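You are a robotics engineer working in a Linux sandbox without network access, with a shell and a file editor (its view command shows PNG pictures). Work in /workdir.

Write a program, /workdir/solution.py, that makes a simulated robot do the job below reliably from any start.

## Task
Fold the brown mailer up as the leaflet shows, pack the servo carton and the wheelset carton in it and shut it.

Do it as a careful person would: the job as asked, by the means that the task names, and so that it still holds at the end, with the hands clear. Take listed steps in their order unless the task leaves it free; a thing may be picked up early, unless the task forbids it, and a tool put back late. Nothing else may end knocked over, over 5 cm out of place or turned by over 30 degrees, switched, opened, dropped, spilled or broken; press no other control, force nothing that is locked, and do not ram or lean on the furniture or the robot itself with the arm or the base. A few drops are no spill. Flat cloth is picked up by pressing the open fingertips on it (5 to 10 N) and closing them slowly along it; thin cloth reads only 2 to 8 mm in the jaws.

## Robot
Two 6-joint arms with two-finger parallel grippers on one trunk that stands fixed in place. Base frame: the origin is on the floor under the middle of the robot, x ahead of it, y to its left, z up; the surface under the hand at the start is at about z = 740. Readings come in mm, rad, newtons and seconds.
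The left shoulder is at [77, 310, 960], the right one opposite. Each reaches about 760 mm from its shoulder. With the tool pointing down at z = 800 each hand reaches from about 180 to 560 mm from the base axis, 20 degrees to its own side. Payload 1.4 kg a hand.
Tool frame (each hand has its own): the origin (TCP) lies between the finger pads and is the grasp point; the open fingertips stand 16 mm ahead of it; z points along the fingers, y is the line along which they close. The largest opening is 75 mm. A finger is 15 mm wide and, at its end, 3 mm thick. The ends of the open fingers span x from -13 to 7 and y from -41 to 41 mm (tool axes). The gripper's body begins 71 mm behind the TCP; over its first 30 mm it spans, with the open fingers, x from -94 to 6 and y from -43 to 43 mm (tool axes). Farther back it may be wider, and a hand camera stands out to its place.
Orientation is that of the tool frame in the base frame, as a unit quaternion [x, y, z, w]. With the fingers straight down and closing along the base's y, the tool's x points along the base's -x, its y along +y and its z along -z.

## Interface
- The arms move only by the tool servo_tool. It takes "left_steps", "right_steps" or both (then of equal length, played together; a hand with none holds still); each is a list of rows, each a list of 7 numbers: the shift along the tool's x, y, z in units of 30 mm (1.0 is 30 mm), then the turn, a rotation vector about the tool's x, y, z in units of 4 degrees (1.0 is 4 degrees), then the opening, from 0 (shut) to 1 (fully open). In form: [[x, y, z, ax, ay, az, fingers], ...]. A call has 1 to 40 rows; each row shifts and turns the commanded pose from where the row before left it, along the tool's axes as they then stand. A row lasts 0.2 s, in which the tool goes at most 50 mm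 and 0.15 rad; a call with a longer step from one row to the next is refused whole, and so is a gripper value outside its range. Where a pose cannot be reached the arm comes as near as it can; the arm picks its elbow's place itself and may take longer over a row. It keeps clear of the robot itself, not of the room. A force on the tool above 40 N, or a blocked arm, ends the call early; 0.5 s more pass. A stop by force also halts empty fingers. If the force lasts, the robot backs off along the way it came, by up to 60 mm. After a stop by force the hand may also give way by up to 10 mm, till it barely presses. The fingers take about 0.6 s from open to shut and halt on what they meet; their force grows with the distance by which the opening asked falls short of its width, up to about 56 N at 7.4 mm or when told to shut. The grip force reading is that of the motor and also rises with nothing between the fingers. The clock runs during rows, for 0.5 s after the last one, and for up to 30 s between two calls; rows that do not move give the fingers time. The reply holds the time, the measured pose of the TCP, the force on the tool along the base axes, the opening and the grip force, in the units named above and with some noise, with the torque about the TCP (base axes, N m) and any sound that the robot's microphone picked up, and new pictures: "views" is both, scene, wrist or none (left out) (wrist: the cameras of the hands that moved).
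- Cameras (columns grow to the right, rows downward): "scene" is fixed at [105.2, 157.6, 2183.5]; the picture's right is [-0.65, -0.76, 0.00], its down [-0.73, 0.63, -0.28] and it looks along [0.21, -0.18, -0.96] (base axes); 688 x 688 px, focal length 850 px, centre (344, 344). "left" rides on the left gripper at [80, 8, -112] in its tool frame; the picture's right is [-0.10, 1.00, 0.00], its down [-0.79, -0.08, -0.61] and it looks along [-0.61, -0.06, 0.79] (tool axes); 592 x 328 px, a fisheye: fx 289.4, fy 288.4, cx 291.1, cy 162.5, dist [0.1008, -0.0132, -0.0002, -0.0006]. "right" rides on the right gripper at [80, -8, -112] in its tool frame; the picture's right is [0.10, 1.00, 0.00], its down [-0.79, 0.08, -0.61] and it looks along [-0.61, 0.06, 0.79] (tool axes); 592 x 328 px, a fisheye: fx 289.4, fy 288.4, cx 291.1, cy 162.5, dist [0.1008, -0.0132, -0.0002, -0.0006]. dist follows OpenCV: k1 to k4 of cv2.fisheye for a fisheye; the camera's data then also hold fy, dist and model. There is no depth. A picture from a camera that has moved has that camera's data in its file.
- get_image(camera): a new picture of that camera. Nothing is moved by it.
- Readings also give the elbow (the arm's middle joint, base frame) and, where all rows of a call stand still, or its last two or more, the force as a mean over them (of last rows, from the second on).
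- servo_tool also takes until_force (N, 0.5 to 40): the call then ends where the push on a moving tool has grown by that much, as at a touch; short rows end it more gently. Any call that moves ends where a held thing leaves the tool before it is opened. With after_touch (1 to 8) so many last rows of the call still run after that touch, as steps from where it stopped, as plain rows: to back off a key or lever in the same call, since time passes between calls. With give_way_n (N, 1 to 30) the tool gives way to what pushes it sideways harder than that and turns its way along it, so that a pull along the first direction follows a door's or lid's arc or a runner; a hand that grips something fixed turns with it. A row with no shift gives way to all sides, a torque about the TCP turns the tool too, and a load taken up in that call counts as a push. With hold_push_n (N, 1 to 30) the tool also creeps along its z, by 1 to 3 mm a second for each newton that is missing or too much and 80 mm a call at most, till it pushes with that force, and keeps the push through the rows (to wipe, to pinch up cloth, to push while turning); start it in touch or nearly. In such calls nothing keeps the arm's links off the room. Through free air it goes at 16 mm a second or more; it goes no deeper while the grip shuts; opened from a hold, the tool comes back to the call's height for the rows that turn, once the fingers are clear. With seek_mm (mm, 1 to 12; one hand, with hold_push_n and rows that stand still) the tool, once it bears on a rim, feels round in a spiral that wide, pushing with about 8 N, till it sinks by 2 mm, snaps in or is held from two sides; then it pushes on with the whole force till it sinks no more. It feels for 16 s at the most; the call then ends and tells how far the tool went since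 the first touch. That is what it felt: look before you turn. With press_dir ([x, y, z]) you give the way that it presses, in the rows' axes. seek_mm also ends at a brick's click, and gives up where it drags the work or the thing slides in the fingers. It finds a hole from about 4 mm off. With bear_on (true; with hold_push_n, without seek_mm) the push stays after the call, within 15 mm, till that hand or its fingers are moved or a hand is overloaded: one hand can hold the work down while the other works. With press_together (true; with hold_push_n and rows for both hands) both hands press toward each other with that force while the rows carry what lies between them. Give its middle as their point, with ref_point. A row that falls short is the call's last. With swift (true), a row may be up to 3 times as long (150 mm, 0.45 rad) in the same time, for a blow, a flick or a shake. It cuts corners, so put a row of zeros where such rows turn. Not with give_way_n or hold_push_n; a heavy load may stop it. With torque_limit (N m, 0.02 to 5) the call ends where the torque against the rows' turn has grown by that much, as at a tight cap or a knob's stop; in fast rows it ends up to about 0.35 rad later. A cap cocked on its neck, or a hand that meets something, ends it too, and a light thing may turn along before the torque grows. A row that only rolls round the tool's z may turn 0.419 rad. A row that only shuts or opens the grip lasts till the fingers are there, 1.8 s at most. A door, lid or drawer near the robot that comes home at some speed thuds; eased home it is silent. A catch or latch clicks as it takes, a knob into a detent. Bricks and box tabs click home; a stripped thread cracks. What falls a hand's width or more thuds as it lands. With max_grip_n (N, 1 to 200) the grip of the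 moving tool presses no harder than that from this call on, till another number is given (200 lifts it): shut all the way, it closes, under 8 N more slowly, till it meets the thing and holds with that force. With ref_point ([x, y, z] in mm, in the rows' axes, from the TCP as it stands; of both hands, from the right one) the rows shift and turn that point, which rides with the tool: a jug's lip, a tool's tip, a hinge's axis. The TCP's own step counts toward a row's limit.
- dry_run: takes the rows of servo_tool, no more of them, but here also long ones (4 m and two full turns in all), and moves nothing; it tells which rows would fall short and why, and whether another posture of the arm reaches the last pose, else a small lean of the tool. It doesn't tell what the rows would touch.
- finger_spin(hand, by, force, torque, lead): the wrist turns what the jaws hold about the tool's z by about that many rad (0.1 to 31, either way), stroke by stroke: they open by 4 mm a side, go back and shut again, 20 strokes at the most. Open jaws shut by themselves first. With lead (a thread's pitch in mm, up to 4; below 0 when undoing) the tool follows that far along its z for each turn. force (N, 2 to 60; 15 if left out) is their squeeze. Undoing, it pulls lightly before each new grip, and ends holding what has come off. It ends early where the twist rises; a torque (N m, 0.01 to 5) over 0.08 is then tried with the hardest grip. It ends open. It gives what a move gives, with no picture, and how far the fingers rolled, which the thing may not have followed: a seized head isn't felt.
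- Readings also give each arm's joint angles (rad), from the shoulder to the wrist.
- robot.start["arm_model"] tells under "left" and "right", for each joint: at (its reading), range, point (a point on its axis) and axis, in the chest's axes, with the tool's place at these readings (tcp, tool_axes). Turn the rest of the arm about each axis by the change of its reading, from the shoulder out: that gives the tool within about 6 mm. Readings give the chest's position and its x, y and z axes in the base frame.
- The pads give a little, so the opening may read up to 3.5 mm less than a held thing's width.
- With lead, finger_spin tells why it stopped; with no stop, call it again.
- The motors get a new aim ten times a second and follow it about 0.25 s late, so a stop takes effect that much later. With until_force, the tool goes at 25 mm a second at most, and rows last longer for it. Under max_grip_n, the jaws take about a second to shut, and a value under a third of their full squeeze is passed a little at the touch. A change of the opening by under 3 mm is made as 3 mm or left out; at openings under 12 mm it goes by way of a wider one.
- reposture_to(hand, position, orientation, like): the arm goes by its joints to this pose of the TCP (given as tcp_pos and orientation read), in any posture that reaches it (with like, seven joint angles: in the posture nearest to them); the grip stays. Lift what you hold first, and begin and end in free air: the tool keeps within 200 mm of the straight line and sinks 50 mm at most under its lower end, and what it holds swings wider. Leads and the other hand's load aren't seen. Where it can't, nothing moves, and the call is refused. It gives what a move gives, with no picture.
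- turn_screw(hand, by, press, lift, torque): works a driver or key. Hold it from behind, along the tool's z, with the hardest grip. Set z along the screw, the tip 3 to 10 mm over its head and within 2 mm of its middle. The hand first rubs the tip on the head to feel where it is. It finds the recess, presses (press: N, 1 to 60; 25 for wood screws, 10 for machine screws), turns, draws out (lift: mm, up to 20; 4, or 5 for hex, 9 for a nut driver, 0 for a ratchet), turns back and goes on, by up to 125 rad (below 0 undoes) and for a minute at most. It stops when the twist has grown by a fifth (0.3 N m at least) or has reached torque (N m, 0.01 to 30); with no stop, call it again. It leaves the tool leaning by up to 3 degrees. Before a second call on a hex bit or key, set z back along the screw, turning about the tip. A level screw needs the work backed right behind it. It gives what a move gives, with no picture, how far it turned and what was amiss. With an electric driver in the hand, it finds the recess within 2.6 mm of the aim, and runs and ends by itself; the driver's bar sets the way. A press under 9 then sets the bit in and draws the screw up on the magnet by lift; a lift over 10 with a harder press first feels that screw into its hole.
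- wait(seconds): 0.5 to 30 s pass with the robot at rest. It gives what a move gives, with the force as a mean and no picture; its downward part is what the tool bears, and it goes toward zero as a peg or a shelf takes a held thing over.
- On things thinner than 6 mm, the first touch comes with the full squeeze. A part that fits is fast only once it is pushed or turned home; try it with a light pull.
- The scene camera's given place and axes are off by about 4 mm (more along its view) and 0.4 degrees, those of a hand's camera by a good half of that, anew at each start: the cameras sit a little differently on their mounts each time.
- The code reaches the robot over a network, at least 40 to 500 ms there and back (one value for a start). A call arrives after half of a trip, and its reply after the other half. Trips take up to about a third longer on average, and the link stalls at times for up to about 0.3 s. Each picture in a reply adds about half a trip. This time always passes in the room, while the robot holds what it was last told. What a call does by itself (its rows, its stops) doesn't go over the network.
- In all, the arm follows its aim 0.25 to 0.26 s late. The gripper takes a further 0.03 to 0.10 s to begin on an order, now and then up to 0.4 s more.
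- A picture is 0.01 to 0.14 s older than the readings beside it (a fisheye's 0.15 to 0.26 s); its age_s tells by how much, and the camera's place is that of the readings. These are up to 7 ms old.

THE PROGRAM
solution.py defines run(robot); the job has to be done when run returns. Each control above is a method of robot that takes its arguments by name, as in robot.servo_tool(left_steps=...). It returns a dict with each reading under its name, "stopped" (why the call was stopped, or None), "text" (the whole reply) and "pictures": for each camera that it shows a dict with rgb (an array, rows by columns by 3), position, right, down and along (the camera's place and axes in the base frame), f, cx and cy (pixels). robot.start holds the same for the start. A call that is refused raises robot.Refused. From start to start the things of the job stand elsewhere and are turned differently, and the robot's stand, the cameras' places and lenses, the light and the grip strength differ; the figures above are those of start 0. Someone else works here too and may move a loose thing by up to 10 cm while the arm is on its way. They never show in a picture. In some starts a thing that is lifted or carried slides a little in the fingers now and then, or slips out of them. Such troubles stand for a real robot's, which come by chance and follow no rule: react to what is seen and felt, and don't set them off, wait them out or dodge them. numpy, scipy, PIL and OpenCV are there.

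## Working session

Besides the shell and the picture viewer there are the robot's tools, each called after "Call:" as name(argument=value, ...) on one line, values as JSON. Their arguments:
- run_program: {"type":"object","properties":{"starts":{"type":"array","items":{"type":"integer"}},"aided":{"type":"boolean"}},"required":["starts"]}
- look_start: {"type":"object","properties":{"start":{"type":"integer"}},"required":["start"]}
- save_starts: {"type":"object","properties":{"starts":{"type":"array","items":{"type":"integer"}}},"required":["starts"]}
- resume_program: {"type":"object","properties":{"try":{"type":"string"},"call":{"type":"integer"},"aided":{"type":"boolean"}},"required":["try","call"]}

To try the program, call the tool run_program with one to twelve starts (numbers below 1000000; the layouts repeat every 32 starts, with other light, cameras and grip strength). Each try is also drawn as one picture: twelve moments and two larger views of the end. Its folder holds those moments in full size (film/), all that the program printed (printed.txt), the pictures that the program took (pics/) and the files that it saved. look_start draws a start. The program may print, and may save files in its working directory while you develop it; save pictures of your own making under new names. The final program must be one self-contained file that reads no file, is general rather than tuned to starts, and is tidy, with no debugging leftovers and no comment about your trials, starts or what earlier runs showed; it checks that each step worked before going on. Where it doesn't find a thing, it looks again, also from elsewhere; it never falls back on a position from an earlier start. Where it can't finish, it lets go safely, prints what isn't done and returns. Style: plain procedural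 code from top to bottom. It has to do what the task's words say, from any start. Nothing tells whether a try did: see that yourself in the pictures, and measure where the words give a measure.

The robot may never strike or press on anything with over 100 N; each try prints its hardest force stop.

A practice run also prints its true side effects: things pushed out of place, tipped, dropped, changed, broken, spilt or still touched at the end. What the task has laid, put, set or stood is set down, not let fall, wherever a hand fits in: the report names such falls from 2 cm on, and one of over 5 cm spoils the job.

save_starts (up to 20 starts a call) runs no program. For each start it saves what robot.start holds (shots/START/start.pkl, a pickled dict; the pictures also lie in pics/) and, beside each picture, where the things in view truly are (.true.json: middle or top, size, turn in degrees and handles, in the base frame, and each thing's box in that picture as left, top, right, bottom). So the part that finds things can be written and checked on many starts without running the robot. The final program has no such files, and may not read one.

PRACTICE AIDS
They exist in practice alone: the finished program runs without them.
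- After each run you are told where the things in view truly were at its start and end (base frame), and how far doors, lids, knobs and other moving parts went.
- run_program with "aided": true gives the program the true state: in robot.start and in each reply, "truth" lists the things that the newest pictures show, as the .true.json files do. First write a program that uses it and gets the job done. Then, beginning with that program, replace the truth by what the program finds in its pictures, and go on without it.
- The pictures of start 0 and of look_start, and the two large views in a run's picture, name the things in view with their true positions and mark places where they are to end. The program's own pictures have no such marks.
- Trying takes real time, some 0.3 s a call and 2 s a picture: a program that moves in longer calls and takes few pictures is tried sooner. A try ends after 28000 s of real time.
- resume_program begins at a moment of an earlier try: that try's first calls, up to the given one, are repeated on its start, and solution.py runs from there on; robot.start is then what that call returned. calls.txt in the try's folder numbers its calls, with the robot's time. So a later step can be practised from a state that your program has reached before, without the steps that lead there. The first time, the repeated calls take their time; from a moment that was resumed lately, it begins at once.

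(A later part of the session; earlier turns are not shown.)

Call:
run_program(starts=[2,13,19,25], aided=true)

```text
start 2: the program ran to its end; ended at 1090 s after 588 calls; force stops 0; side effects: none; picture: runs/052_start2/film.png
truly, at the start (base frame, mm): brown mailer middle [355.0, 48.0, 741.0], turned -126.0 degrees; servo carton middle [379.0, 344.0, 750.0], turned -70.0 degrees; brown mailer inside top [359.0, 45.0, 743.0], turned -126.0 degrees; wheelset carton middle [441.0, -266.0, 749.0], turned 87.0 degrees; brown mailer right back ear middle [360.0, -90.0, 741.0], turned to 0.0 degrees (shut 90.0, open 0.0); brown mailer right outer wall middle [284.0, -50.0, 741.0], turned to -0.0 degrees (shut 90.0, open 0.0); brown mailer right wall top middle [263.0, -79.0, 741.0], turned to 0.0 degrees (shut 90.0, open 0.0); brown mailer right inner wall middle [243.0, -108.0, 741.0], turned to 0.0 degrees (shut 90.0, open 0.0); brown mailer back wall middle [426.0, -3.0, 741.0], turned to -0.0 degrees (shut 90.0, open 0.0); brown mailer right lid wing middle [435.0, -135.0, 741.0], turned to 0.0 degrees (shut 90.0, open 0.0); brown mailer right front ear middle [223.0, 9.0, 741.0], turned to -0.0 degrees (shut 90.0, open 0.0); brown mailer lid middle [494.0, -53.0, 741.0], turned to -0.0 degrees (shut 90.0, open 0.0); brown mailer front wall middle [286.0, 98.0, 741.0], turned to 0.0 degrees (shut 90.0, open 0.0); brown mailer left back ear middle [488.0, 86.0, 741.0], turned to 0.0 degrees (shut 90.0, open 0.0); brown mailer tuck flap middle [560.0, -101.0, 741.0], turned to -0.0 degrees (shut 90.0, open 0.0); brown mailer left outer wall middle [426.0, 146.0, 741.0], turned to -0.0 degrees (shut 90.0, open 0.0)
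truly, at the end (base frame, mm): brown mailer middle [564.0, -195.0, 741.0], turned -53.0 degrees; servo carton middle [551.0, -157.0, 753.0], turned 33.0 degrees; wheelset carton middle [580.0, -207.0, 752.0], turned 30.0 degrees; brown mailer front wall middle [520.0, -227.0, 774.0], turned to 90.4 degrees (shut 90.0, open 0.0); brown mailer tuck flap middle [557.0, -199.0, 903.0], turned to 76.5 degrees (shut 90.0, open 0.0); brown mailer right wall top middle [614.0, -263.0, 807.0], turned to 84.2 degrees (shut 90.0, open 0.0); brown mailer left lid wing middle [530.0, -124.0, 849.0], turned to 91.0 degrees (shut 90.0, open 0.0); brown mailer left wall top middle [513.0, -126.0, 807.0], turned to 88.9 degrees (shut 90.0, open 0.0); brown mailer right inner wall middle [612.0, -260.0, 775.0], turned to 95.1 degrees (shut 90.0, open 0.0); brown mailer right outer wall middle [616.0, -266.0, 774.0], turned to 89.6 degrees (shut 90.0, open 0.0); brown mailer lid middle [594.0, -172.0, 856.0], turned to 18.3 degrees (shut 90.0, open 0.0); brown mailer left inner wall middle [515.0, -129.0, 775.0], turned to 90.5 degrees (shut 90.0, open 0.0); brown mailer left outer wall middle [511.0, -124.0, 774.0], turned to 89.6 degrees (shut 90.0, open 0.0); brown mailer right lid wing middle [654.0, -254.0, 856.0], turned to -0.0 degrees (shut 90.0, open 0.0); brown mailer right back ear middle [638.0, -245.0, 773.0], turned to 89.5 degrees (shut 90.0, open 0.0)
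truly, parts that move: brown mailer right back ear turns from 90 (shut) to 0 (open) degrees: 0 at the start, -0.9 to 154 on the way, 89.5 at the end; brown mailer right outer wall turns from 90 (shut) to 0 (open) degrees: -0 at the start, -0 to 89.7 on the way, 89.6 at the end; brown mailer right wall top turns from 90 (shut) to 0 (open) degrees: 0 at the start, 0 to 85.4 on the way, 84.2 at the end; brown mailer right inner wall turns from 90 (shut) to 0 (open) degrees: 0 at the start, 0 to 122 on the way, 95.1 at the end; brown mailer back wall turns from 90 (shut) to 0 (open) degrees: -0 at the start, -0 to 138.3 on the way, 90.1 at the end; brown mailer right lid wing turns from 90 (shut) to 0 (open) degrees: 0 at the start, -6.5 to 7.4 on the way, -0 at the end; brown mailer right front ear turns from 90 (shut) to 0 (open) degrees: -0 at the start, -6 to 153.6 on the way, 90.5 at the end; brown mailer lid turns from 90 (shut) to 0 (open) degrees: -0 at the start, -11 to 53.7 on the way, 18.3 at the end
Stopped, because the front wall could not be gripped. Not done: the lid is not shut.

start 13: the program ran to its end; ended at 1007 s after 541 calls; force stops 1, the hardest at 40 N; side effects: none; picture: runs/052_start13/film.png
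truly, at the start (base frame, mm): brown mailer middle [443.0, -55.0, 741.0], turned 119.0 degrees; servo carton middle [435.0, 250.0, 750.0], turned 133.0 degrees; brown mailer inside top [440.0, -57.0, 743.0], turned 119.0 degrees; wheelset carton middle [513.0, -416.0, 749.0], turned -15.0 degrees; brown mailer right wall top middle [366.0, 81.0, 741.0], turned to 0.0 degrees (shut 90.0, open 0.0); brown mailer right inner wall middle [349.0, 112.0, 741.0], turned to 0.0 degrees (shut 90.0, open 0.0); brown mailer right outer wall middle [384.0, 50.0, 741.0], turned to -0.0 degrees (shut 90.0, open 0.0); brown mailer right back ear middle [316.0, -3.0, 741.0], turned to 0.0 degrees (shut 90.0, open 0.0); brown mailer right front ear middle [464.0, 81.0, 741.0], turned to -0.0 degrees (shut 90.0, open 0.0); brown mailer right lid wing middle [244.0, -52.0, 741.0], turned to 0.0 degrees (shut 90.0, open 0.0); brown mailer lid middle [294.0, -140.0, 741.0], turned to -0.0 degrees (shut 90.0, open 0.0); brown mailer tuck flap middle [223.0, -180.0, 741.0], turned to -0.0 degrees (shut 90.0, open 0.0); brown mailer left lid wing middle [344.0, -228.0, 741.0], turned to 0.0 degrees (shut 90.0, open 0.0); brown mailer back wall middle [368.0, -98.0, 741.0], turned to -0.0 degrees (shut 90.0, open 0.0); brown mailer left back ear middle [423.0, -192.0, 741.0], turned to 0.0 degrees (shut 90.0, open 0.0); brown mailer front wall middle [518.0, -13.0, 741.0], turned to 0.0 degrees (shut 90.0, open 0.0)
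truly, at the end (base frame, mm): brown mailer middle [430.0, -1.0, 741.0], turned -91.0 degrees; servo carton middle [436.0, 24.0, 753.0], turned -179.0 degrees; brown mailer right wall top middle [429.0, -86.0, 807.0], turned to 81.0 degrees (shut 90.0, open 0.0); brown mailer right lid wing middle [426.0, -78.0, 818.0], turned to 91.0 degrees (shut 90.0, open 0.0); brown mailer right outer wall middle [429.0, -90.0, 774.0], turned to 89.6 degrees (shut 90.0, open 0.0); brown mailer left wall top middle [431.0, 84.0, 807.0], turned to 89.3 degrees (shut 90.0, open 0.0); brown mailer right inner wall middle [429.0, -83.0, 776.0], turned to 98.3 degrees (shut 90.0, open 0.0); brown mailer left lid wing middle [427.0, 75.0, 818.0], turned to 91.6 degrees (shut 90.0, open 0.0); brown mailer left outer wall middle [431.0, 87.0, 774.0], turned to 89.6 degrees (shut 90.0, open 0.0); brown mailer right back ear middle [459.0, -87.0, 772.0], turned to 89.5 degrees (shut 90.0, open 0.0); brown mailer left inner wall middle [431.0, 80.0, 775.0], turned to 90.1 degrees (shut 90.0, open 0.0); brown mailer tuck flap middle [374.0, -1.0, 852.0], turned to 69.3 degrees (shut 90.0, open 0.0)
truly, parts that move: brown mailer right wall top turns from 90 (shut) to 0 (open) degrees: 0 at the start, 0 to 82.5 on the way, 81 at the end; brown mailer right inner wall turns from 90 (shut) to 0 (open) degrees: 0 at the start, 0 to 119.8 on the way, 98.3 at the end; brown mailer right outer wall turns from 90 (shut) to 0 (open) degrees: -0 at the start, -0 to 90.4 on the way, 89.6 at the end; brown mailer right back ear turns from 90 (shut) to 0 (open) degrees: 0 at the start, -0.9 to 152.9 on the way, 89.5 at the end; brown mailer right front ear turns from 90 (shut) to 0 (open) degrees: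 -0 at the start, -7.3 to 149.4 on the way, 89.5 at the end; brown mailer right lid wing turns from 90 (shut) to 0 (open) degrees: 0 at the start, 0 to 154.3 on the way, 91 at the end; brown mailer lid turns from 90 (shut) to 0 (open) degrees: -0 at the start, -10 to 86 on the way, 52.8 at the end; brown mailer tuck flap turns from 90 (shut) to 0 (open) degrees: -0 at the start, -1.5 to 141.5 on the way, 69.3 at the end
Stopped, because the lid does not stay shut. Not done: the lid is not shut.

start 19: the program ran to its end; ended at 1444 s after 709 calls; force stops 0; side effects: none; picture: runs/052_start19/film.png
truly, at the start (base frame, mm): brown mailer middle [381.0, -13.0, 741.0], turned -42.0 degrees; servo carton middle [386.0, 301.0, 750.0], turned -83.0 degrees; brown mailer inside top [384.0, -10.0, 743.0], turned -42.0 degrees; wheelset carton middle [376.0, -370.0, 749.0], turned -119.0 degrees; brown mailer left back ear middle [358.0, 123.0, 741.0], turned to 0.0 degrees (shut 90.0, open 0.0); brown mailer left wall top middle [265.0, 93.0, 741.0], turned to 0.0 degrees (shut 90.0, open 0.0); brown mailer left outer wall middle [292.0, 69.0, 741.0], turned to -0.0 degrees (shut 90.0, open 0.0); brown mailer right front ear middle [404.0, -149.0, 741.0], turned to -0.0 degrees (shut 90.0, open 0.0); brown mailer left inner wall middle [239.0, 117.0, 741.0], turned to 0.0 degrees (shut 90.0, open 0.0); brown mailer front wall middle [323.0, -76.0, 741.0], turned to 0.0 degrees (shut 90.0, open 0.0); brown mailer left lid wing middle [422.0, 182.0, 741.0], turned to 0.0 degrees (shut 90.0, open 0.0); brown mailer left front ear middle [243.0, -2.0, 741.0], turned to -0.0 degrees (shut 90.0, open 0.0); brown mailer back wall middle [439.0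, 51.0, 741.0], turned to -0.0 degrees (shut 90.0, open 0.0); brown mailer right outer wall middle [470.0, -94.0, 741.0], turned to -0.0 degrees (shut 90.0, open 0.0); brown mailer right wall top middle [497.0, -119.0, 741.0], turned to 0.0 degrees (shut 90.0, open 0.0); brown mailer right inner wall middle [523.0, -142.0, 741.0], turned to 0.0 degrees (shut 90.0, open 0.0)
truly, at the end (base frame, mm): brown mailer middle [427.0, -1.0, 741.0], turned -92.0 degrees; servo carton middle [431.0, 26.0, 753.0], turned 178.0 degrees; brown mailer right wall top middle [424.0, -86.0, 807.0], turned to 80.8 degrees (shut 90.0, open 0.0); brown mailer left wall top middle [430.0, 84.0, 807.0], turned to 82.5 degrees (shut 90.0, open 0.0); brown mailer right outer wall middle [424.0, -89.0, 774.0], turned to 89.6 degrees (shut 90.0, open 0.0); brown mailer left outer wall middle [430.0, 88.0, 774.0], turned to 89.6 degrees (shut 90.0, open 0.0); brown mailer left lid wing middle [427.0, 76.0, 792.0], turned to 91.4 degrees (shut 90.0, open 0.0); brown mailer right lid wing middle [421.0, -76.0, 792.0], turned to 93.5 degrees (shut 90.0, open 0.0); brown mailer left inner wall middle [430.0, 81.0, 775.0], turned to 96.8 degrees (shut 90.0, open 0.0); brown mailer right inner wall middle [424.0, -82.0, 776.0], turned to 98.4 degrees (shut 90.0, open 0.0); brown mailer right back ear middle [453.0, -87.0, 772.0], turned to 89.5 degrees (shut 90.0, open 0.0)
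truly, parts that move: brown mailer left back ear turns from 90 (shut) to 0 (open) degrees: 0 at the start, -0.9 to 151.7 on the way, 89.5 at the end; brown mailer left wall top turns from 90 (shut) to 0 (open) degrees: 0 at the start, 0 to 84 on the way, 82.5 at the end; brown mailer left outer wall turns from 90 (shut) to 0 (open) degrees: -0 at the start, -0 to 90.4 on the way, 89.6 at the end; brown mailer right front ear turns from 90 (shut) to 0 (open) degrees: -0 at the start, -5.7 to 149.3 on the way, 89.5 at the end; brown mailer left inner wall turns from 90 (shut) to 0 (open) degrees: 0 at the start, 0 to 124.7 on the way, 96.8 at the end; brown mailer front wall turns from 90 (shut) to 0 (open) degrees: 0 at the start, 0 to 137.7 on the way, 89.2 at the end; brown mailer left lid wing turns from 90 (shut) to 0 (open) degrees: 0 at the start, -1.1 to 155.2 on the way, 91.4 at the end; brown mailer left front ear turns from 90 (shut) to 0 (open) degrees: -0 at the start, -5.7 to 146.8 on the way, 89.5 at the end
Stopped, because the lid does not stay shut. Not done: the lid is not shut.

start 25: the program ran to its end; ended at 948 s after 533 calls; force stops 0; side effects: none; picture: runs/052_start25/film.png
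truly, at the start (base frame, mm): brown mailer middle [462.0, -204.0, 741.0], turned -121.0 degrees; servo carton middle [500.0, 124.0, 750.0], turned -105.0 degrees; brown mailer inside top [465.0, -206.0, 743.0], turned -121.0 degrees; wheelset carton middle [443.0, -469.0, 749.0], turned 156.0 degrees; brown mailer right inner wall middle [363.0, -368.0, 741.0], turned to 0.0 degrees (shut 90.0, open 0.0); brown mailer right wall top middle [381.0, -338.0, 741.0], turned to 0.0 degrees (shut 90.0, open 0.0); brown mailer right outer wall middle [399.0, -307.0, 741.0], turned to -0.0 degrees (shut 90.0, open 0.0); brown mailer right back ear middle [478.0, -341.0, 741.0], turned to 0.0 degrees (shut 90.0, open 0.0); brown mailer right front ear middle [333.0, -253.0, 741.0], turned to -0.0 degrees (shut 90.0, open 0.0)
truly, at the end (base frame, mm): brown mailer middle [411.0, 1.0, 741.0], turned -92.0 degrees; servo carton middle [409.0, 28.0, 753.0], turned -2.0 degrees; brown mailer inside top [415.0, 1.0, 743.0], turned -92.0 degrees; brown mailer right wall top middle [408.0, -84.0, 807.0], turned to 81.7 degrees (shut 90.0, open 0.0); brown mailer right lid wing middle [405.0, -75.0, 817.0], turned to 91.7 degrees (shut 90.0, open 0.0); brown mailer left wall top middle [415.0, 86.0, 807.0], turned to 88.8 degrees (shut 90.0, open 0.0); brown mailer left lid wing middle [411.0, 79.0, 817.0], turned to 88.3 degrees (shut 90.0, open 0.0); brown mailer right outer wall middle [408.0, -87.0, 774.0], turned to 89.6 degrees (shut 90.0, open 0.0); brown mailer right inner wall middle [408.0, -80.0, 776.0], turned to 97.6 degrees (shut 90.0, open 0.0); brown mailer left outer wall middle [415.0, 90.0, 774.0], turned to 89.6 degrees (shut 90.0, open 0.0); brown mailer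 left inner wall middle [415.0, 83.0, 775.0], turned to 90.5 degrees (shut 90.0, open 0.0); brown mailer right back ear middle [438.0, -85.0, 772.0], turned to 89.5 degrees (shut 90.0, open 0.0); brown mailer tuck flap middle [354.0, 4.0, 853.0], turned to 64.7 degrees (shut 90.0, open 0.0)
truly, parts that move: brown mailer right inner wall turns from 90 (shut) to 0 (open) degrees: 0 at the start, 0 to 112.4 on the way, 97.6 at the end; brown mailer right wall top turns from 90 (shut) to 0 (open) degrees: 0 at the start, 0 to 83.1 on the way, 81.7 at the end; brown mailer right outer wall turns from 90 (shut) to 0 (open) degrees: -0 at the start, -0 to 90.4 on the way, 89.6 at the end; brown mailer right back ear turns from 90 (shut) to 0 (open) degrees: 0 at the start, -0.9 to 154.9 on the way, 89.5 at the end; brown mailer right front ear turns from 90 (shut) to 0 (open) degrees: -0 at the start, -3.7 to 151.6 on the way, 89.5 at the end; brown mailer right lid wing turns from 90 (shut) to 0 (open) degrees: 0 at the start, 0 to 155.7 on the way, 91.7 at the end; brown mailer front wall turns from 90 (shut) to 0 (open) degrees: 0 at the start, 0 to 136.5 on the way, 90.8 at the end; brown mailer back wall turns from 90 (shut) to 0 (open) degrees: -0 at the start, -0 to 138.5 on the way, 91 at the end
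Stopped, because the lid does not stay shut. Not done: the lid is not shut.
```

```bash
cd /workdir && wc -l core.py sight.py steps.py && cat core.py
```

```text
  477 core.py
  145 sight.py
  908 steps.py
 1530 total
import re

import cv2
import numpy as np
from scipy.ndimage import map_coordinates
from scipy.spatial.transform import Rotation
from dev import say

# ---------------------------------------------------------------- geometry

TABLE = 740.0
SIDE = {'left': 1, 'right': -1}
OTHER = {'left': 'right', 'right': 'left'}
DOWN = np.diag([-1.0, 1.0, -1.0])
EYE = np.eye(3)


def vec(*values):
    return np.array(values, float)


def turn(v):
    """Rotation matrix of a rotation vector."""
    return cv2.Rodrigues(np.asarray(v, float))[0]


def unturn(R):
    """Rotation vector of a rotation matrix."""
    return Rotation.from_matrix(R).as_rotvec()


def rx(degrees):
    return turn([np.radians(degrees), 0, 0])


def ry(degrees):
    return turn([0, np.radians(degrees), 0])


def rz(degrees):
    return turn([0, 0, np.radians(degrees)])


def wrap(degrees, period=360):
    return (degrees + period / 2) % period - period / 2


# ---------------------------------------------------------------- arm model

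JOINTS = [0, 1, 3, 4, 5, 6]
FRICTION = vec(5.5, 22, 14.5, 11, 11.5, 10) / 1000   # rad that a joint trails its aim
STIFFNESS = vec(80, 80, 80, 10, 10, 10)             # N m / rad
BACKLASH = vec(2.5, 1, 0, 1, 1, 1.5) / 1000
LEAST_BEND = .56                                    # rad; a straighter elbow could snap through
TIP = vec(0, 0, 16)
# joint zeros (6), shift and tilt of the arm's foot (5), shift and turn of its camera (6)
SPREAD = np.r_[.008, .02, .02, .04, .04, .05, 2, 2, 2, .003, .003, 2, 2, 2, .003, .003, .003]

ARM = {}
STATE = {}


def set_up(robot):
    """Takes over the arms' models and their present posture."""
    STATE.clear()
    STATE.update(robot=robot, reply=robot.start, views=[], heard=[], latched=False, folds={}, loose={}, scene_fix=np.zeros(6))
    for hand in SIDE:
        model = robot.start['arm_model'][hand]
        chest = vec(0, 0, round(robot.start['chest position'][2]))
        axes = np.array(model['axis'])[JOINTS]
        q = np.array(model['at'])[JOINTS]
        ARM[hand] = arm = dict(
            at=q, limits=np.array(model['range'])[JOINTS], points=np.array(model['point'])[JOINTS] + chest,
            axes=axes / np.linalg.norm(axes, axis=1)[:, None], tcp=model['tcp'] + chest,
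            tool=Rotation.from_matrix(np.transpose(model['tool_axes'])).as_matrix(),
            errors=np.zeros(len(SPREAD)), goal=q, aim=q, sense=np.zeros(6), trim=np.zeros(6), grip=1.0,
            push=np.zeros(3), bearing=TIP, lost=False)
        p, R = nominal_pose(hand, q)
        place, axes = camera_of(robot.start['pictures'][hand])
        arm['camera'] = R.T @ (place - p), R.T @ axes


def nominal_pose(hand, q, jacobian=False):
    """Pose of the TCP as the robot reckons it from its joints."""
    arm = ARM[hand]
    R, p, axes, points = EYE, np.zeros(3), [], []
    for axis, point, angle in zip(arm['axes'], arm['points'], q - arm['at']):
        axes.append(R @ axis)
        points.append(R @ point + p)
        R = R @ turn(axis * angle)
        p = points[-1] - R @ point
    tcp = R @ arm['tcp'] + p
    if jacobian:
        return tcp, R @ arm['tool'], np.array(axes), np.array(points)
    return tcp, R @ arm['tool']


def true_pose(hand, q, errors=None):
    """Place of the fingertips' middle and the tool's axes, with the arm's measured errors."""
    e = ARM[hand]['errors'] if errors is None else errors
    p, R = nominal_pose(hand, q + e[:6])
    foot, tilt = ARM[hand]['points'][0], turn([e[9], e[10], 0])
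    return foot + e[6:9] + tilt @ (p + R @ TIP - foot), tilt @ R


def true_camera(hand, q, errors=None):
    e = ARM[hand]['errors'] if errors is None else errors
    p, R = true_pose(hand, q, e)
    place, axes = ARM[hand]['camera']
    return p + R @ (place - TIP + e[11:14]), R @ turn(e[14:17]) @ axes


def solve_joints(hand, p, R, q=None, rounds=60):
    """Joints that bring the fingertips to a pose, and how far they miss it; the place counts most."""
    arm = ARM[hand]
    if q is None:
        foot = arm['points'][0]
        q = vec(arm['axes'][0, 2] * np.arctan2(p[1] - foot[1], p[0] - foot[0]), .6, 1.5, .6, np.pi / 2, 0)
    low, high = arm['limits'][:, 0] + .04, arm['limits'][:, 1] - .04
    low[2] = LEAST_BEND
    weight = vec(1, 1, 1, 60, 60, 60)
    for _ in range(rounds):
        now, axes_now = true_pose(hand, q)
        miss = np.r_[p - now, unturn(R @ axes_now.T)] * weight
        if np.linalg.norm(miss) < .03:
            break
        _, _, axes, points = nominal_pose(hand, q + arm['errors'][:6], True)
        J = np.vstack([np.cross(axes, now - points).T, axes.T]) * weight[:, None]
        step = np.linalg.solve(J.T @ J + 9 * np.eye(6), J.T @ miss)
        J = J * ~((q <= low) & (step < 0) | (q >= high) & (step > 0))
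        step = np.linalg.solve(J.T @ J + 9 * np.eye(6), J.T @ miss)
        if np.abs(step).max() < 1e-4:
            break
        q = np.clip(q + step * min(1, .4 / np.abs(step).max()), low, high)
    return q, np.linalg.norm(miss)


def joints(hand, reply=None):
    """The joints' readings, less the gears' play."""
    reply = reply or STATE['reply']
    return np.array(reply[hand + '_joint angles'])[JOINTS] - BACKLASH * ARM[hand]['sense']


def tip(hand):
    return true_pose(hand, joints(hand))[0]


def goal(hand):
    return true_pose(hand, ARM[hand]['goal'])


# ---------------------------------------------------------------- motion

def trace(hand, waypoints, speed=120):
    """Goals, one a row, along straight lines through (place, axes[, opening[, push]]) waypoints."""
    arm, path = ARM[hand], []
    q, grip0, push0 = arm['goal'], arm['grip'], arm['push']
    p0, R0 = goal(hand)
    for p1, R1, *more in waypoints:
        grip1 = more[0] if more else grip0
        push1 = np.array(more[1], float) if more[1:] else np.zeros(3)
        w = unturn(R1 @ R0.T)
        way = max(np.linalg.norm(p1 - p0), 5 * np.linalg.norm(push1 - push0), 15 * abs(grip1 - grip0))
        n = int(np.ceil(max(way * 5 / speed, np.linalg.norm(w) / min(.11, speed / 700), 1)))
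        for k in np.arange(1, n + 1) / n:
            q, miss = solve_joints(hand, p0 + (p1 - p0) * k, turn(w * k) @ R0, q)
            STATE['miss'] = max(STATE.get('miss', 0), miss)
            path.append((q, grip0 + (grip1 - grip0) * k, push0 + (push1 - push0) * k))
        p0, R0, grip0, push0 = p1, R1, grip1, push1
    return path


def swing(hand, p, R, grip=None):
    """Goals, one a row, straight through joint space to a pose."""
    q0, (q1, miss) = ARM[hand]['goal'], solve_joints(hand, p, R)
    STATE['miss'] = max(STATE.get('miss', 0), miss)
    n = int(np.abs((q1 - q0) / vec(.07, .07, .08, .11, .11, .13)).max()) + 1
    return [(q0 + (q1 - q0) * k / n, ARM[hand]['grip'] if grip is None else grip, np.zeros(3)) for k in range(1, n + 1)]


def stay(hand):
    return [(ARM[hand]['goal'], ARM[hand]['grip'], ARM[hand]['push'])]


def rows_for(hand, path):
    """Turns goals into rows, leading each joint by what its friction and the push make it trail."""
    arm, rows = ARM[hand], []
    for q, grip, push in path:
        arm['sense'] = np.clip(arm['sense'] + (q - arm['goal']) / .002, -1, 1)
        arm['trim'] = arm['trim'] * np.exp(-np.abs(q - arm['goal']) / .1)
        p, R, axes, points = nominal_pose(hand, q, True)
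        bend = np.cross(axes, p + R @ arm['bearing'] - points) @ push / 1000 / STIFFNESS
        aim = q + arm['sense'] * (FRICTION * .9 + BACKLASH) + arm['trim'] + bend
        aim = np.clip(aim, arm['limits'][:, 0] + .005, arm['limits'][:, 1] - .005)
        for n in range(1, 30):
            poses = [nominal_pose(hand, arm['aim'] + (aim - arm['aim']) * k / n) for k in range(n + 1)]
            steps = [np.r_[a[1].T @ (b[0] - a[0]) / 30, np.degrees(unturn(a[1].T @ b[1])) / 4, np.clip(grip, 0, 1)]
                     for a, b in zip(poses, poses[1:])]
            if all(np.linalg.norm(s[:3]) < 1.62 and np.linalg.norm(s[3:6]) < 2.1 for s in steps):
                break
        rows.append([s.tolist() for s in steps])
        arm.update(goal=q, aim=aim, grip=grip, push=push)
    return rows


def play(paths, rest=1, **options):
    """Runs the hands' paths together."""
    count = max(len(path) for path in paths.values())
    groups = {hand: rows_for(hand, path + (count - len(path)) * path[-1:]) for hand, path in paths.items()}
    rows, goals = {hand: [] for hand in paths}, []
    for k in range(count):
        longest = max(len(group[k]) for group in groups.values())
        goals += [k] * longest
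        for hand, group in groups.items():
            rows[hand] += group[k] + [[0.0] * 6 + group[k][0][6:]] * (longest - len(group[k]))
    for hand in rows:
        rows[hand] += [[0.0] * 6 + rows[hand][-1][6:]] * rest
    for k in range(0, len(rows[hand]), 40):
        steps = {hand + '_steps': r[k:k + 40] for hand, r in rows.items()}
        reply = STATE['reply'] = STATE['robot'].servo_tool(**steps, **options)
        STATE['heard'] += re.findall('heard: (.*)', reply['text'])
        for hand in re.findall('(left|right) hand out of reach', reply['text']):
            ARM[hand]['lost'] = True
        if reply['stopped']:
            take_over(paths)
            row = re.search(r'row (\d+).*left the tool', reply['stopped'])
            if row:
                done = goals[min(k + int(row[1]), len(goals) - 1)]
                return play({hand: path[done:] or path[-1:] for hand, path in paths.items()}, rest, **options)
            break
    return reply


def take_over(moving):
    """After a stop both arms aim where they stand; a hand that was pinning something takes its push up again."""
    for hand, arm in ARM.items():
        arm.update(aim=np.array(STATE['reply'][hand + '_joint angles'])[JOINTS], lost=False)
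        if hand in moving:
            arm.update(goal=arm['aim'], trim=np.zeros(6), push=np.zeros(3))
    for hand, arm in ARM.items():
        if arm['push'].any():
            play({hand: stay(hand)})


def move(hand, *waypoints, speed=120, **options):
    return play({hand: trace(hand, waypoints, speed)}, **options)


def regain(hand):
    """Sends an arm that has strayed from its aim there by its joints, in free air."""
    arm = ARM[hand]
    if arm['lost'] or np.linalg.norm(tip(hand) - goal(hand)[0]) > 30:
        say('regain', hand, arm['lost'], tip(hand) - goal(hand)[0])
        p, R = nominal_pose(hand, arm['aim'])
        try:
            STATE['reply'] = STATE['robot'].reposture_to(hand=hand, position=p.tolist(), like=np.insert(arm['aim'], 2, 0).tolist(),
                                                         orientation=Rotation.from_matrix(R).as_quat().tolist())
            arm['lost'] = False
        except STATE['robot'].Refused:
            settle(hand)
        say('regained', tip(hand) - goal(hand)[0])


def settle(*hands, within=1.0, tries=3):
    """Corrects what the joints still miss of their goals, in free air."""
    for _ in range(tries):
        off = [hand for hand in hands if np.linalg.norm(tip(hand) - goal(hand)[0]) > within]
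        if not off:
            return
        for hand in off:
            arm = ARM[hand]
            miss = arm['goal'] - joints(hand)
            moving = np.abs(miss) > vec(1.1, 1.1, 1.5, 2.5, 2.5, 6) / 1000
            onward = np.sign(miss) * arm['sense'] > .5
            arm['trim'] = np.clip(arm['trim'] + miss * moving * np.where(onward, 1, .7), -.03, .03)
            arm['sense'] = np.where(moving, np.sign(miss), arm['sense'])
        play({hand: stay(hand) for hand in off})


# ---------------------------------------------------------------- cameras

def camera_of(picture):
    axes = np.transpose([picture['right'], picture['down'], picture['along']])
    return np.array(picture['position'], float), Rotation.from_matrix(axes).as_matrix()


def project(picture, camera, points):
    X = (points - camera[0]) @ camera[1]
    if 'dist' not in picture:
        return vec(picture['cx'], picture['cy']) + picture['f'] * X[..., :2] / X[..., 2:]
    r = np.hypot(X[..., :1], X[..., 1:2]) + 1e-9
    t = np.minimum(np.arctan2(r, X[..., 2:]), 1.6)
    bent = t * np.polyval(np.r_[picture['dist'][::-1], 1], t * t)
    return vec(picture['cx'], picture['cy']) + vec(picture['f'], picture['fy']) * X[..., :2] * bent / r


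def colours(picture):
    """Redness, blueness and brightness, as logarithms."""
    f = picture['rgb'].astype('f4') + 3
    layers = np.log(f[..., 0] / f[..., 1]), np.log(f[..., 2] / f[..., 1]), np.log(f.mean(-1))
    return [cv2.GaussianBlur(layer, (0, 0), .7) for layer in layers]


def arc(x, y, radius, start, end, count):
    return [(x + radius * np.cos(a), y + radius * np.sin(a)) for a in np.radians(np.linspace(start, end, count))]


def mirrored(half):
    """Outline (along, across) from its right half, given as (across, along)."""
    return np.array([(u, -v) for v, u in half] + [(u, v) for v, u in half[::-1]], float)


# The mailer's frame: x from the middle of its base to the lid, y to the left.
OUTLINE = mirrored(arc(0, -119.2, 11, 90, 0, 5) + [
    (85, -119.2), (85, -117.5), (110, -116), (135.4, -101), (135.4, -60), (132, -56), (153.5, -55.6),
    (153.5, -51.6), (160, -51.6), (223.8, -48.7), (223.8, -38), (226, -36), (226, -21), (223.8, -19),
    (223.8, 19), (226, 21), (226, 36), (223.8, 38), (223.8, 48.7), (160, 51.6), (153.5, 51.6), (153.5, 55.6),
    (132, 56), (135.4, 60), (135.4, 101), (110, 116), (85, 117.5), (78, 121), (91, 124), (105.7, 133),
    (121, 148.5), (133.6, 166.5), (133.6, 198.3), (77.5, 218.3), (77.5, 224), (72.8, 224)] + arc(52.8, 263.4, 20, 0, 90, 5))


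def both_sides(name, parent, hinge, outline):
    """A panel of the left side, from (along, across) corners, and its mirror image."""
    return {f'{hand} {name}': (parent.format(hand), vec(0, s * hinge, 1.5), vec(0, s, 0), np.array(outline[::s]) * [1, s])
            for hand, s in SIDE.items()}


def across(parent, hinge, outline):
    """A panel whose crease runs from left to right, from the (across, along) corners of its right half."""
    return parent, vec(hinge, 0, 1.5), vec(np.sign(hinge), 0, 0), mirrored(outline)


# Each panel: what it hangs on, a point of that crease, the way it points when flat, and its outline.
PANELS = {
    'base': (None, None, None, mirrored([(88, -54), (88, 54)])),
    'front wall': across('base', -54, arc(0, -119.2, 11, 90, 0, 4) + [(85, -119.2), (85, -54)]),
    'back wall': across('base', 54, [(85, 54), (85, 119)]),
    'lid': across('back wall', 119, [(77, 119), (77, 223.5)]),
    'tuck flap': across('lid', 223.5, [(72.8, 223.5)] + arc(52.8, 263.4, 20, 0, 90, 4)),
    **both_sides('front ear', 'front wall', 85, [(-117.5, 85), (-57, 85), (-60, 135.4), (-101, 135.4), (-116, 110)]),
    **both_sides('back ear', 'back wall', 85, [(57, 85), (117.5, 85), (116, 110), (101, 135.4), (60, 135.4)]),
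    **both_sides('outer wall', 'base', 88, [(-55.5, 88), (55.5, 88), (55.5, 153.3), (-55.5, 153.3)]),
    **both_sides('wall top', '{} outer wall', 153.3, [(-51.6, 153.3), (51.6, 153.3), (51.6, 160), (-51.6, 160)]),
    **both_sides('inner wall', '{} wall top', 160, [(-51.6, 160), (51.6, 160), (48.7, 224.4), (-48.7, 224.4)]),
    **both_sides('lid wing', 'lid', 77, [(121, 77), (218.3, 77), (198.3, 133.6), (166.5, 133.6), (148.5, 121), (133, 105.7),
                                         (124, 91)])}


def fold_up(folds):
    """For each panel, the turn and shift that take it from the flat blank to these crease angles."""
    placed = {'base': (EYE, np.zeros(3))}
    for name, (parent, hinge, outward, _) in list(PANELS.items())[1:]:
        R0, t0 = placed[parent]
        R = turn(vec(outward[1], -outward[0], 0) * np.radians(folds.get(name, 0)))
        placed[name] = R0 @ R, R0 @ (hinge - R @ hinge) + t0
    return placed


def edge_samples(polygon, step=4.0, gap=2.5):
    """Points along a polygon's sides and the outward normals there."""
    points, normals = [], []
    for a, b in zip(polygon, np.roll(polygon, -1, 0)):
        length = np.linalg.norm(b - a)
        if length >= 7:
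            t = (b - a) / length
            for s in np.linspace(gap, length - gap, max(int(length / step), 1)):
                points.append([*(a + t * s), 2.5])
                normals.append([t[1], -t[0], 0])
    return np.array(points), np.array(normals)


RIM, RIM_NORMAL = edge_samples(OUTLINE)


def find_edges(layers, uv, normal, reach):
    """Along each normal, the offset in pixels at which card gives way to table, and whether it does."""
    s = np.arange(-reach - 4, reach + 4.01, .5)
    at = uv[:, None] + normal[:, None] * s[None, :, None]
    red, light = (map_coordinates(layers[k], [at[..., 1], at[..., 0]], order=1, cval=np.nan) for k in (0, 2))
    drop = cv2.filter2D(np.nan_to_num(red), -1, np.r_[np.ones(6), 0, -np.ones(6)][None])
    best = drop[:, 8:-8].argmax(1) + 8
    window = np.arange(len(uv))[:, None], best[:, None] + np.arange(-7, 8)
    red_near, light_near = red[window], light[window]
    inner, outer = red_near[:, :3].mean(1), red_near[:, -3:].mean(1)
    share = np.clip((red_near[:, 2:-2] - outer[:, None]) / (inner - outer + 1e-6)[:, None], -.2, 1.2)
    found = (np.isfinite(red).all(1) & (inner - outer > .15)
             & (np.abs(light_near[:, :3].mean(1) - light_near[:, -3:].mean(1)) < .6))
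    return np.where(found, s[best] + (share.sum(1) - 5.5) / 2, 0), found


def shifted(camera, change):
    """A camera pose after a shift and a turn about the frame's origin."""
    R = turn(change[3:])
    return R @ camera[0] + change[:3], R @ camera[1]


def fit_camera(picture, camera, reaches):
    """The camera's pose in the flat blank's frame, its information matrix and the count of fitting points."""
    layers = colours(picture)
    stiff = np.diag([1e-3] * 3 + [50] * 3)
    for reach in reaches:
        uv = project(picture, camera, RIM)
        along = project(picture, camera, RIM + np.cross([0, 0, 1], RIM_NORMAL)) - uv
        normal = along[:, ::-1] * [1, -1] / (np.linalg.norm(along, axis=1)[:, None] + 1e-9)
        normal *= np.sign(((project(picture, camera, RIM + RIM_NORMAL) - uv) * normal).sum(1))[:, None]
        offset, found = find_edges(layers, uv, normal, reach)
        J = np.stack([((project(picture, shifted(camera, d), RIM) - uv) * normal).sum(1) / d.sum()
                      for d in np.diag([.1] * 3 + [1e-3] * 3)], 1)
        change = np.zeros(6)
        for scale in reach / vec(1, 2, 3, 4, 5, 5):
            weight = found / (1 + ((offset - J @ change) / scale) ** 2) ** 2
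            information = J.T @ (J * weight[:, None])
            change = np.linalg.solve(information + stiff, J.T @ (weight * offset))
        camera = shifted(camera, change)
    return camera, information, int((found & (np.abs(offset - J @ change) < 1.5)).sum())


def frame(pose):
    """Origin and axes of a thing that lies on the table at (x, y, degrees)."""
    return vec(pose[0], pose[1], TABLE), rz(pose[2])


def seen_from(pose, camera):
    origin, axes = frame(pose)
    return axes.T @ (camera[0] - origin), axes.T @ camera[1]


def scene_camera(picture, fix=None):
    fix = STATE['scene_fix'] if fix is None else fix
    place, axes = camera_of(picture)
    return place + fix[:3], turn(fix[3:]) @ axes


def add_view(name, picture, pose):
    """Keeps a picture of the flat blank for the calibration, if the outline fits in it."""
    q = None if name == 'scene' else joints(name)
    camera = scene_camera(picture) if q is None else true_camera(name, q)
    reaches = (12, 8, 4, 3, 3) if q is None else (40, 30, 25, 15, 8, 4, 3, 3)
    camera, information, count = fit_camera(picture, seen_from(pose, camera), reaches)
    if count > 110:
        spread = np.linalg.inv(information + 1e-6 * np.eye(6)) + np.diag([.5] * 3 + [.002] * 3) ** 2
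        STATE['views'].append(dict(name=name, q=q, picture=picture if q is None else None, camera=camera,
                                   root=np.linalg.cholesky(np.linalg.inv(spread)).T))
    return count


def calibrate(pose):
    """Fits the arms' errors, the scene camera's and the blank's pose to all views; gives the pose."""
    n = len(SPREAD)
    spread = np.r_[SPREAD, SPREAD, 4, 4, 8, .007, .007, .007, 100, 100, 30]
    centre = np.r_[np.zeros(2 * n + 6), pose]
    x = np.r_[ARM['left']['errors'], ARM['right']['errors'], STATE['scene_fix'], pose]
    own = {'left': np.arange(n), 'right': n + np.arange(n), 'scene': 2 * n + np.arange(6)}

    def misfit(view, values):
        errors, pose = values[:-3], values[-3:]
        camera = scene_camera(view['picture'], errors) if view['q'] is None else true_camera(view['name'], view['q'], errors)
        place, axes = seen_from(pose, camera)
        R = axes @ view['camera'][1].T
        return view['root'] @ np.r_[place - R @ view['camera'][0], unturn(R)]

    for step in range(6):
        H, g = np.eye(len(x)), (centre - x) / spread
        for view in STATE['views']:
            used = np.r_[own[view['name']], 2 * n + 6 + np.arange(3)]
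            r = misfit(view, x[used])
            J = np.stack([(misfit(view, x[used] + d) - r) * 1e3 for d in np.diag(spread[used] / 1e3)], 1)
            view['misfit'] = np.linalg.norm(r)
            weight = 1 / (1 + (view['misfit'] / 5) ** 2) if step > 1 else 1
            H[np.ix_(used, used)] += weight * J.T @ J
            g[used] -= weight * J.T @ r
        x = x + spread * np.linalg.solve(H, g)
    ARM['left']['errors'], ARM['right']['errors'], STATE['scene_fix'] = x[:n], x[n:2 * n], x[2 * n:2 * n + 6]
    return x[-3:]


SLABS = {name: np.array([(*corner, z) for corner in panel[3] for z in (0, 3)]) for name, panel in PANELS.items()}
```

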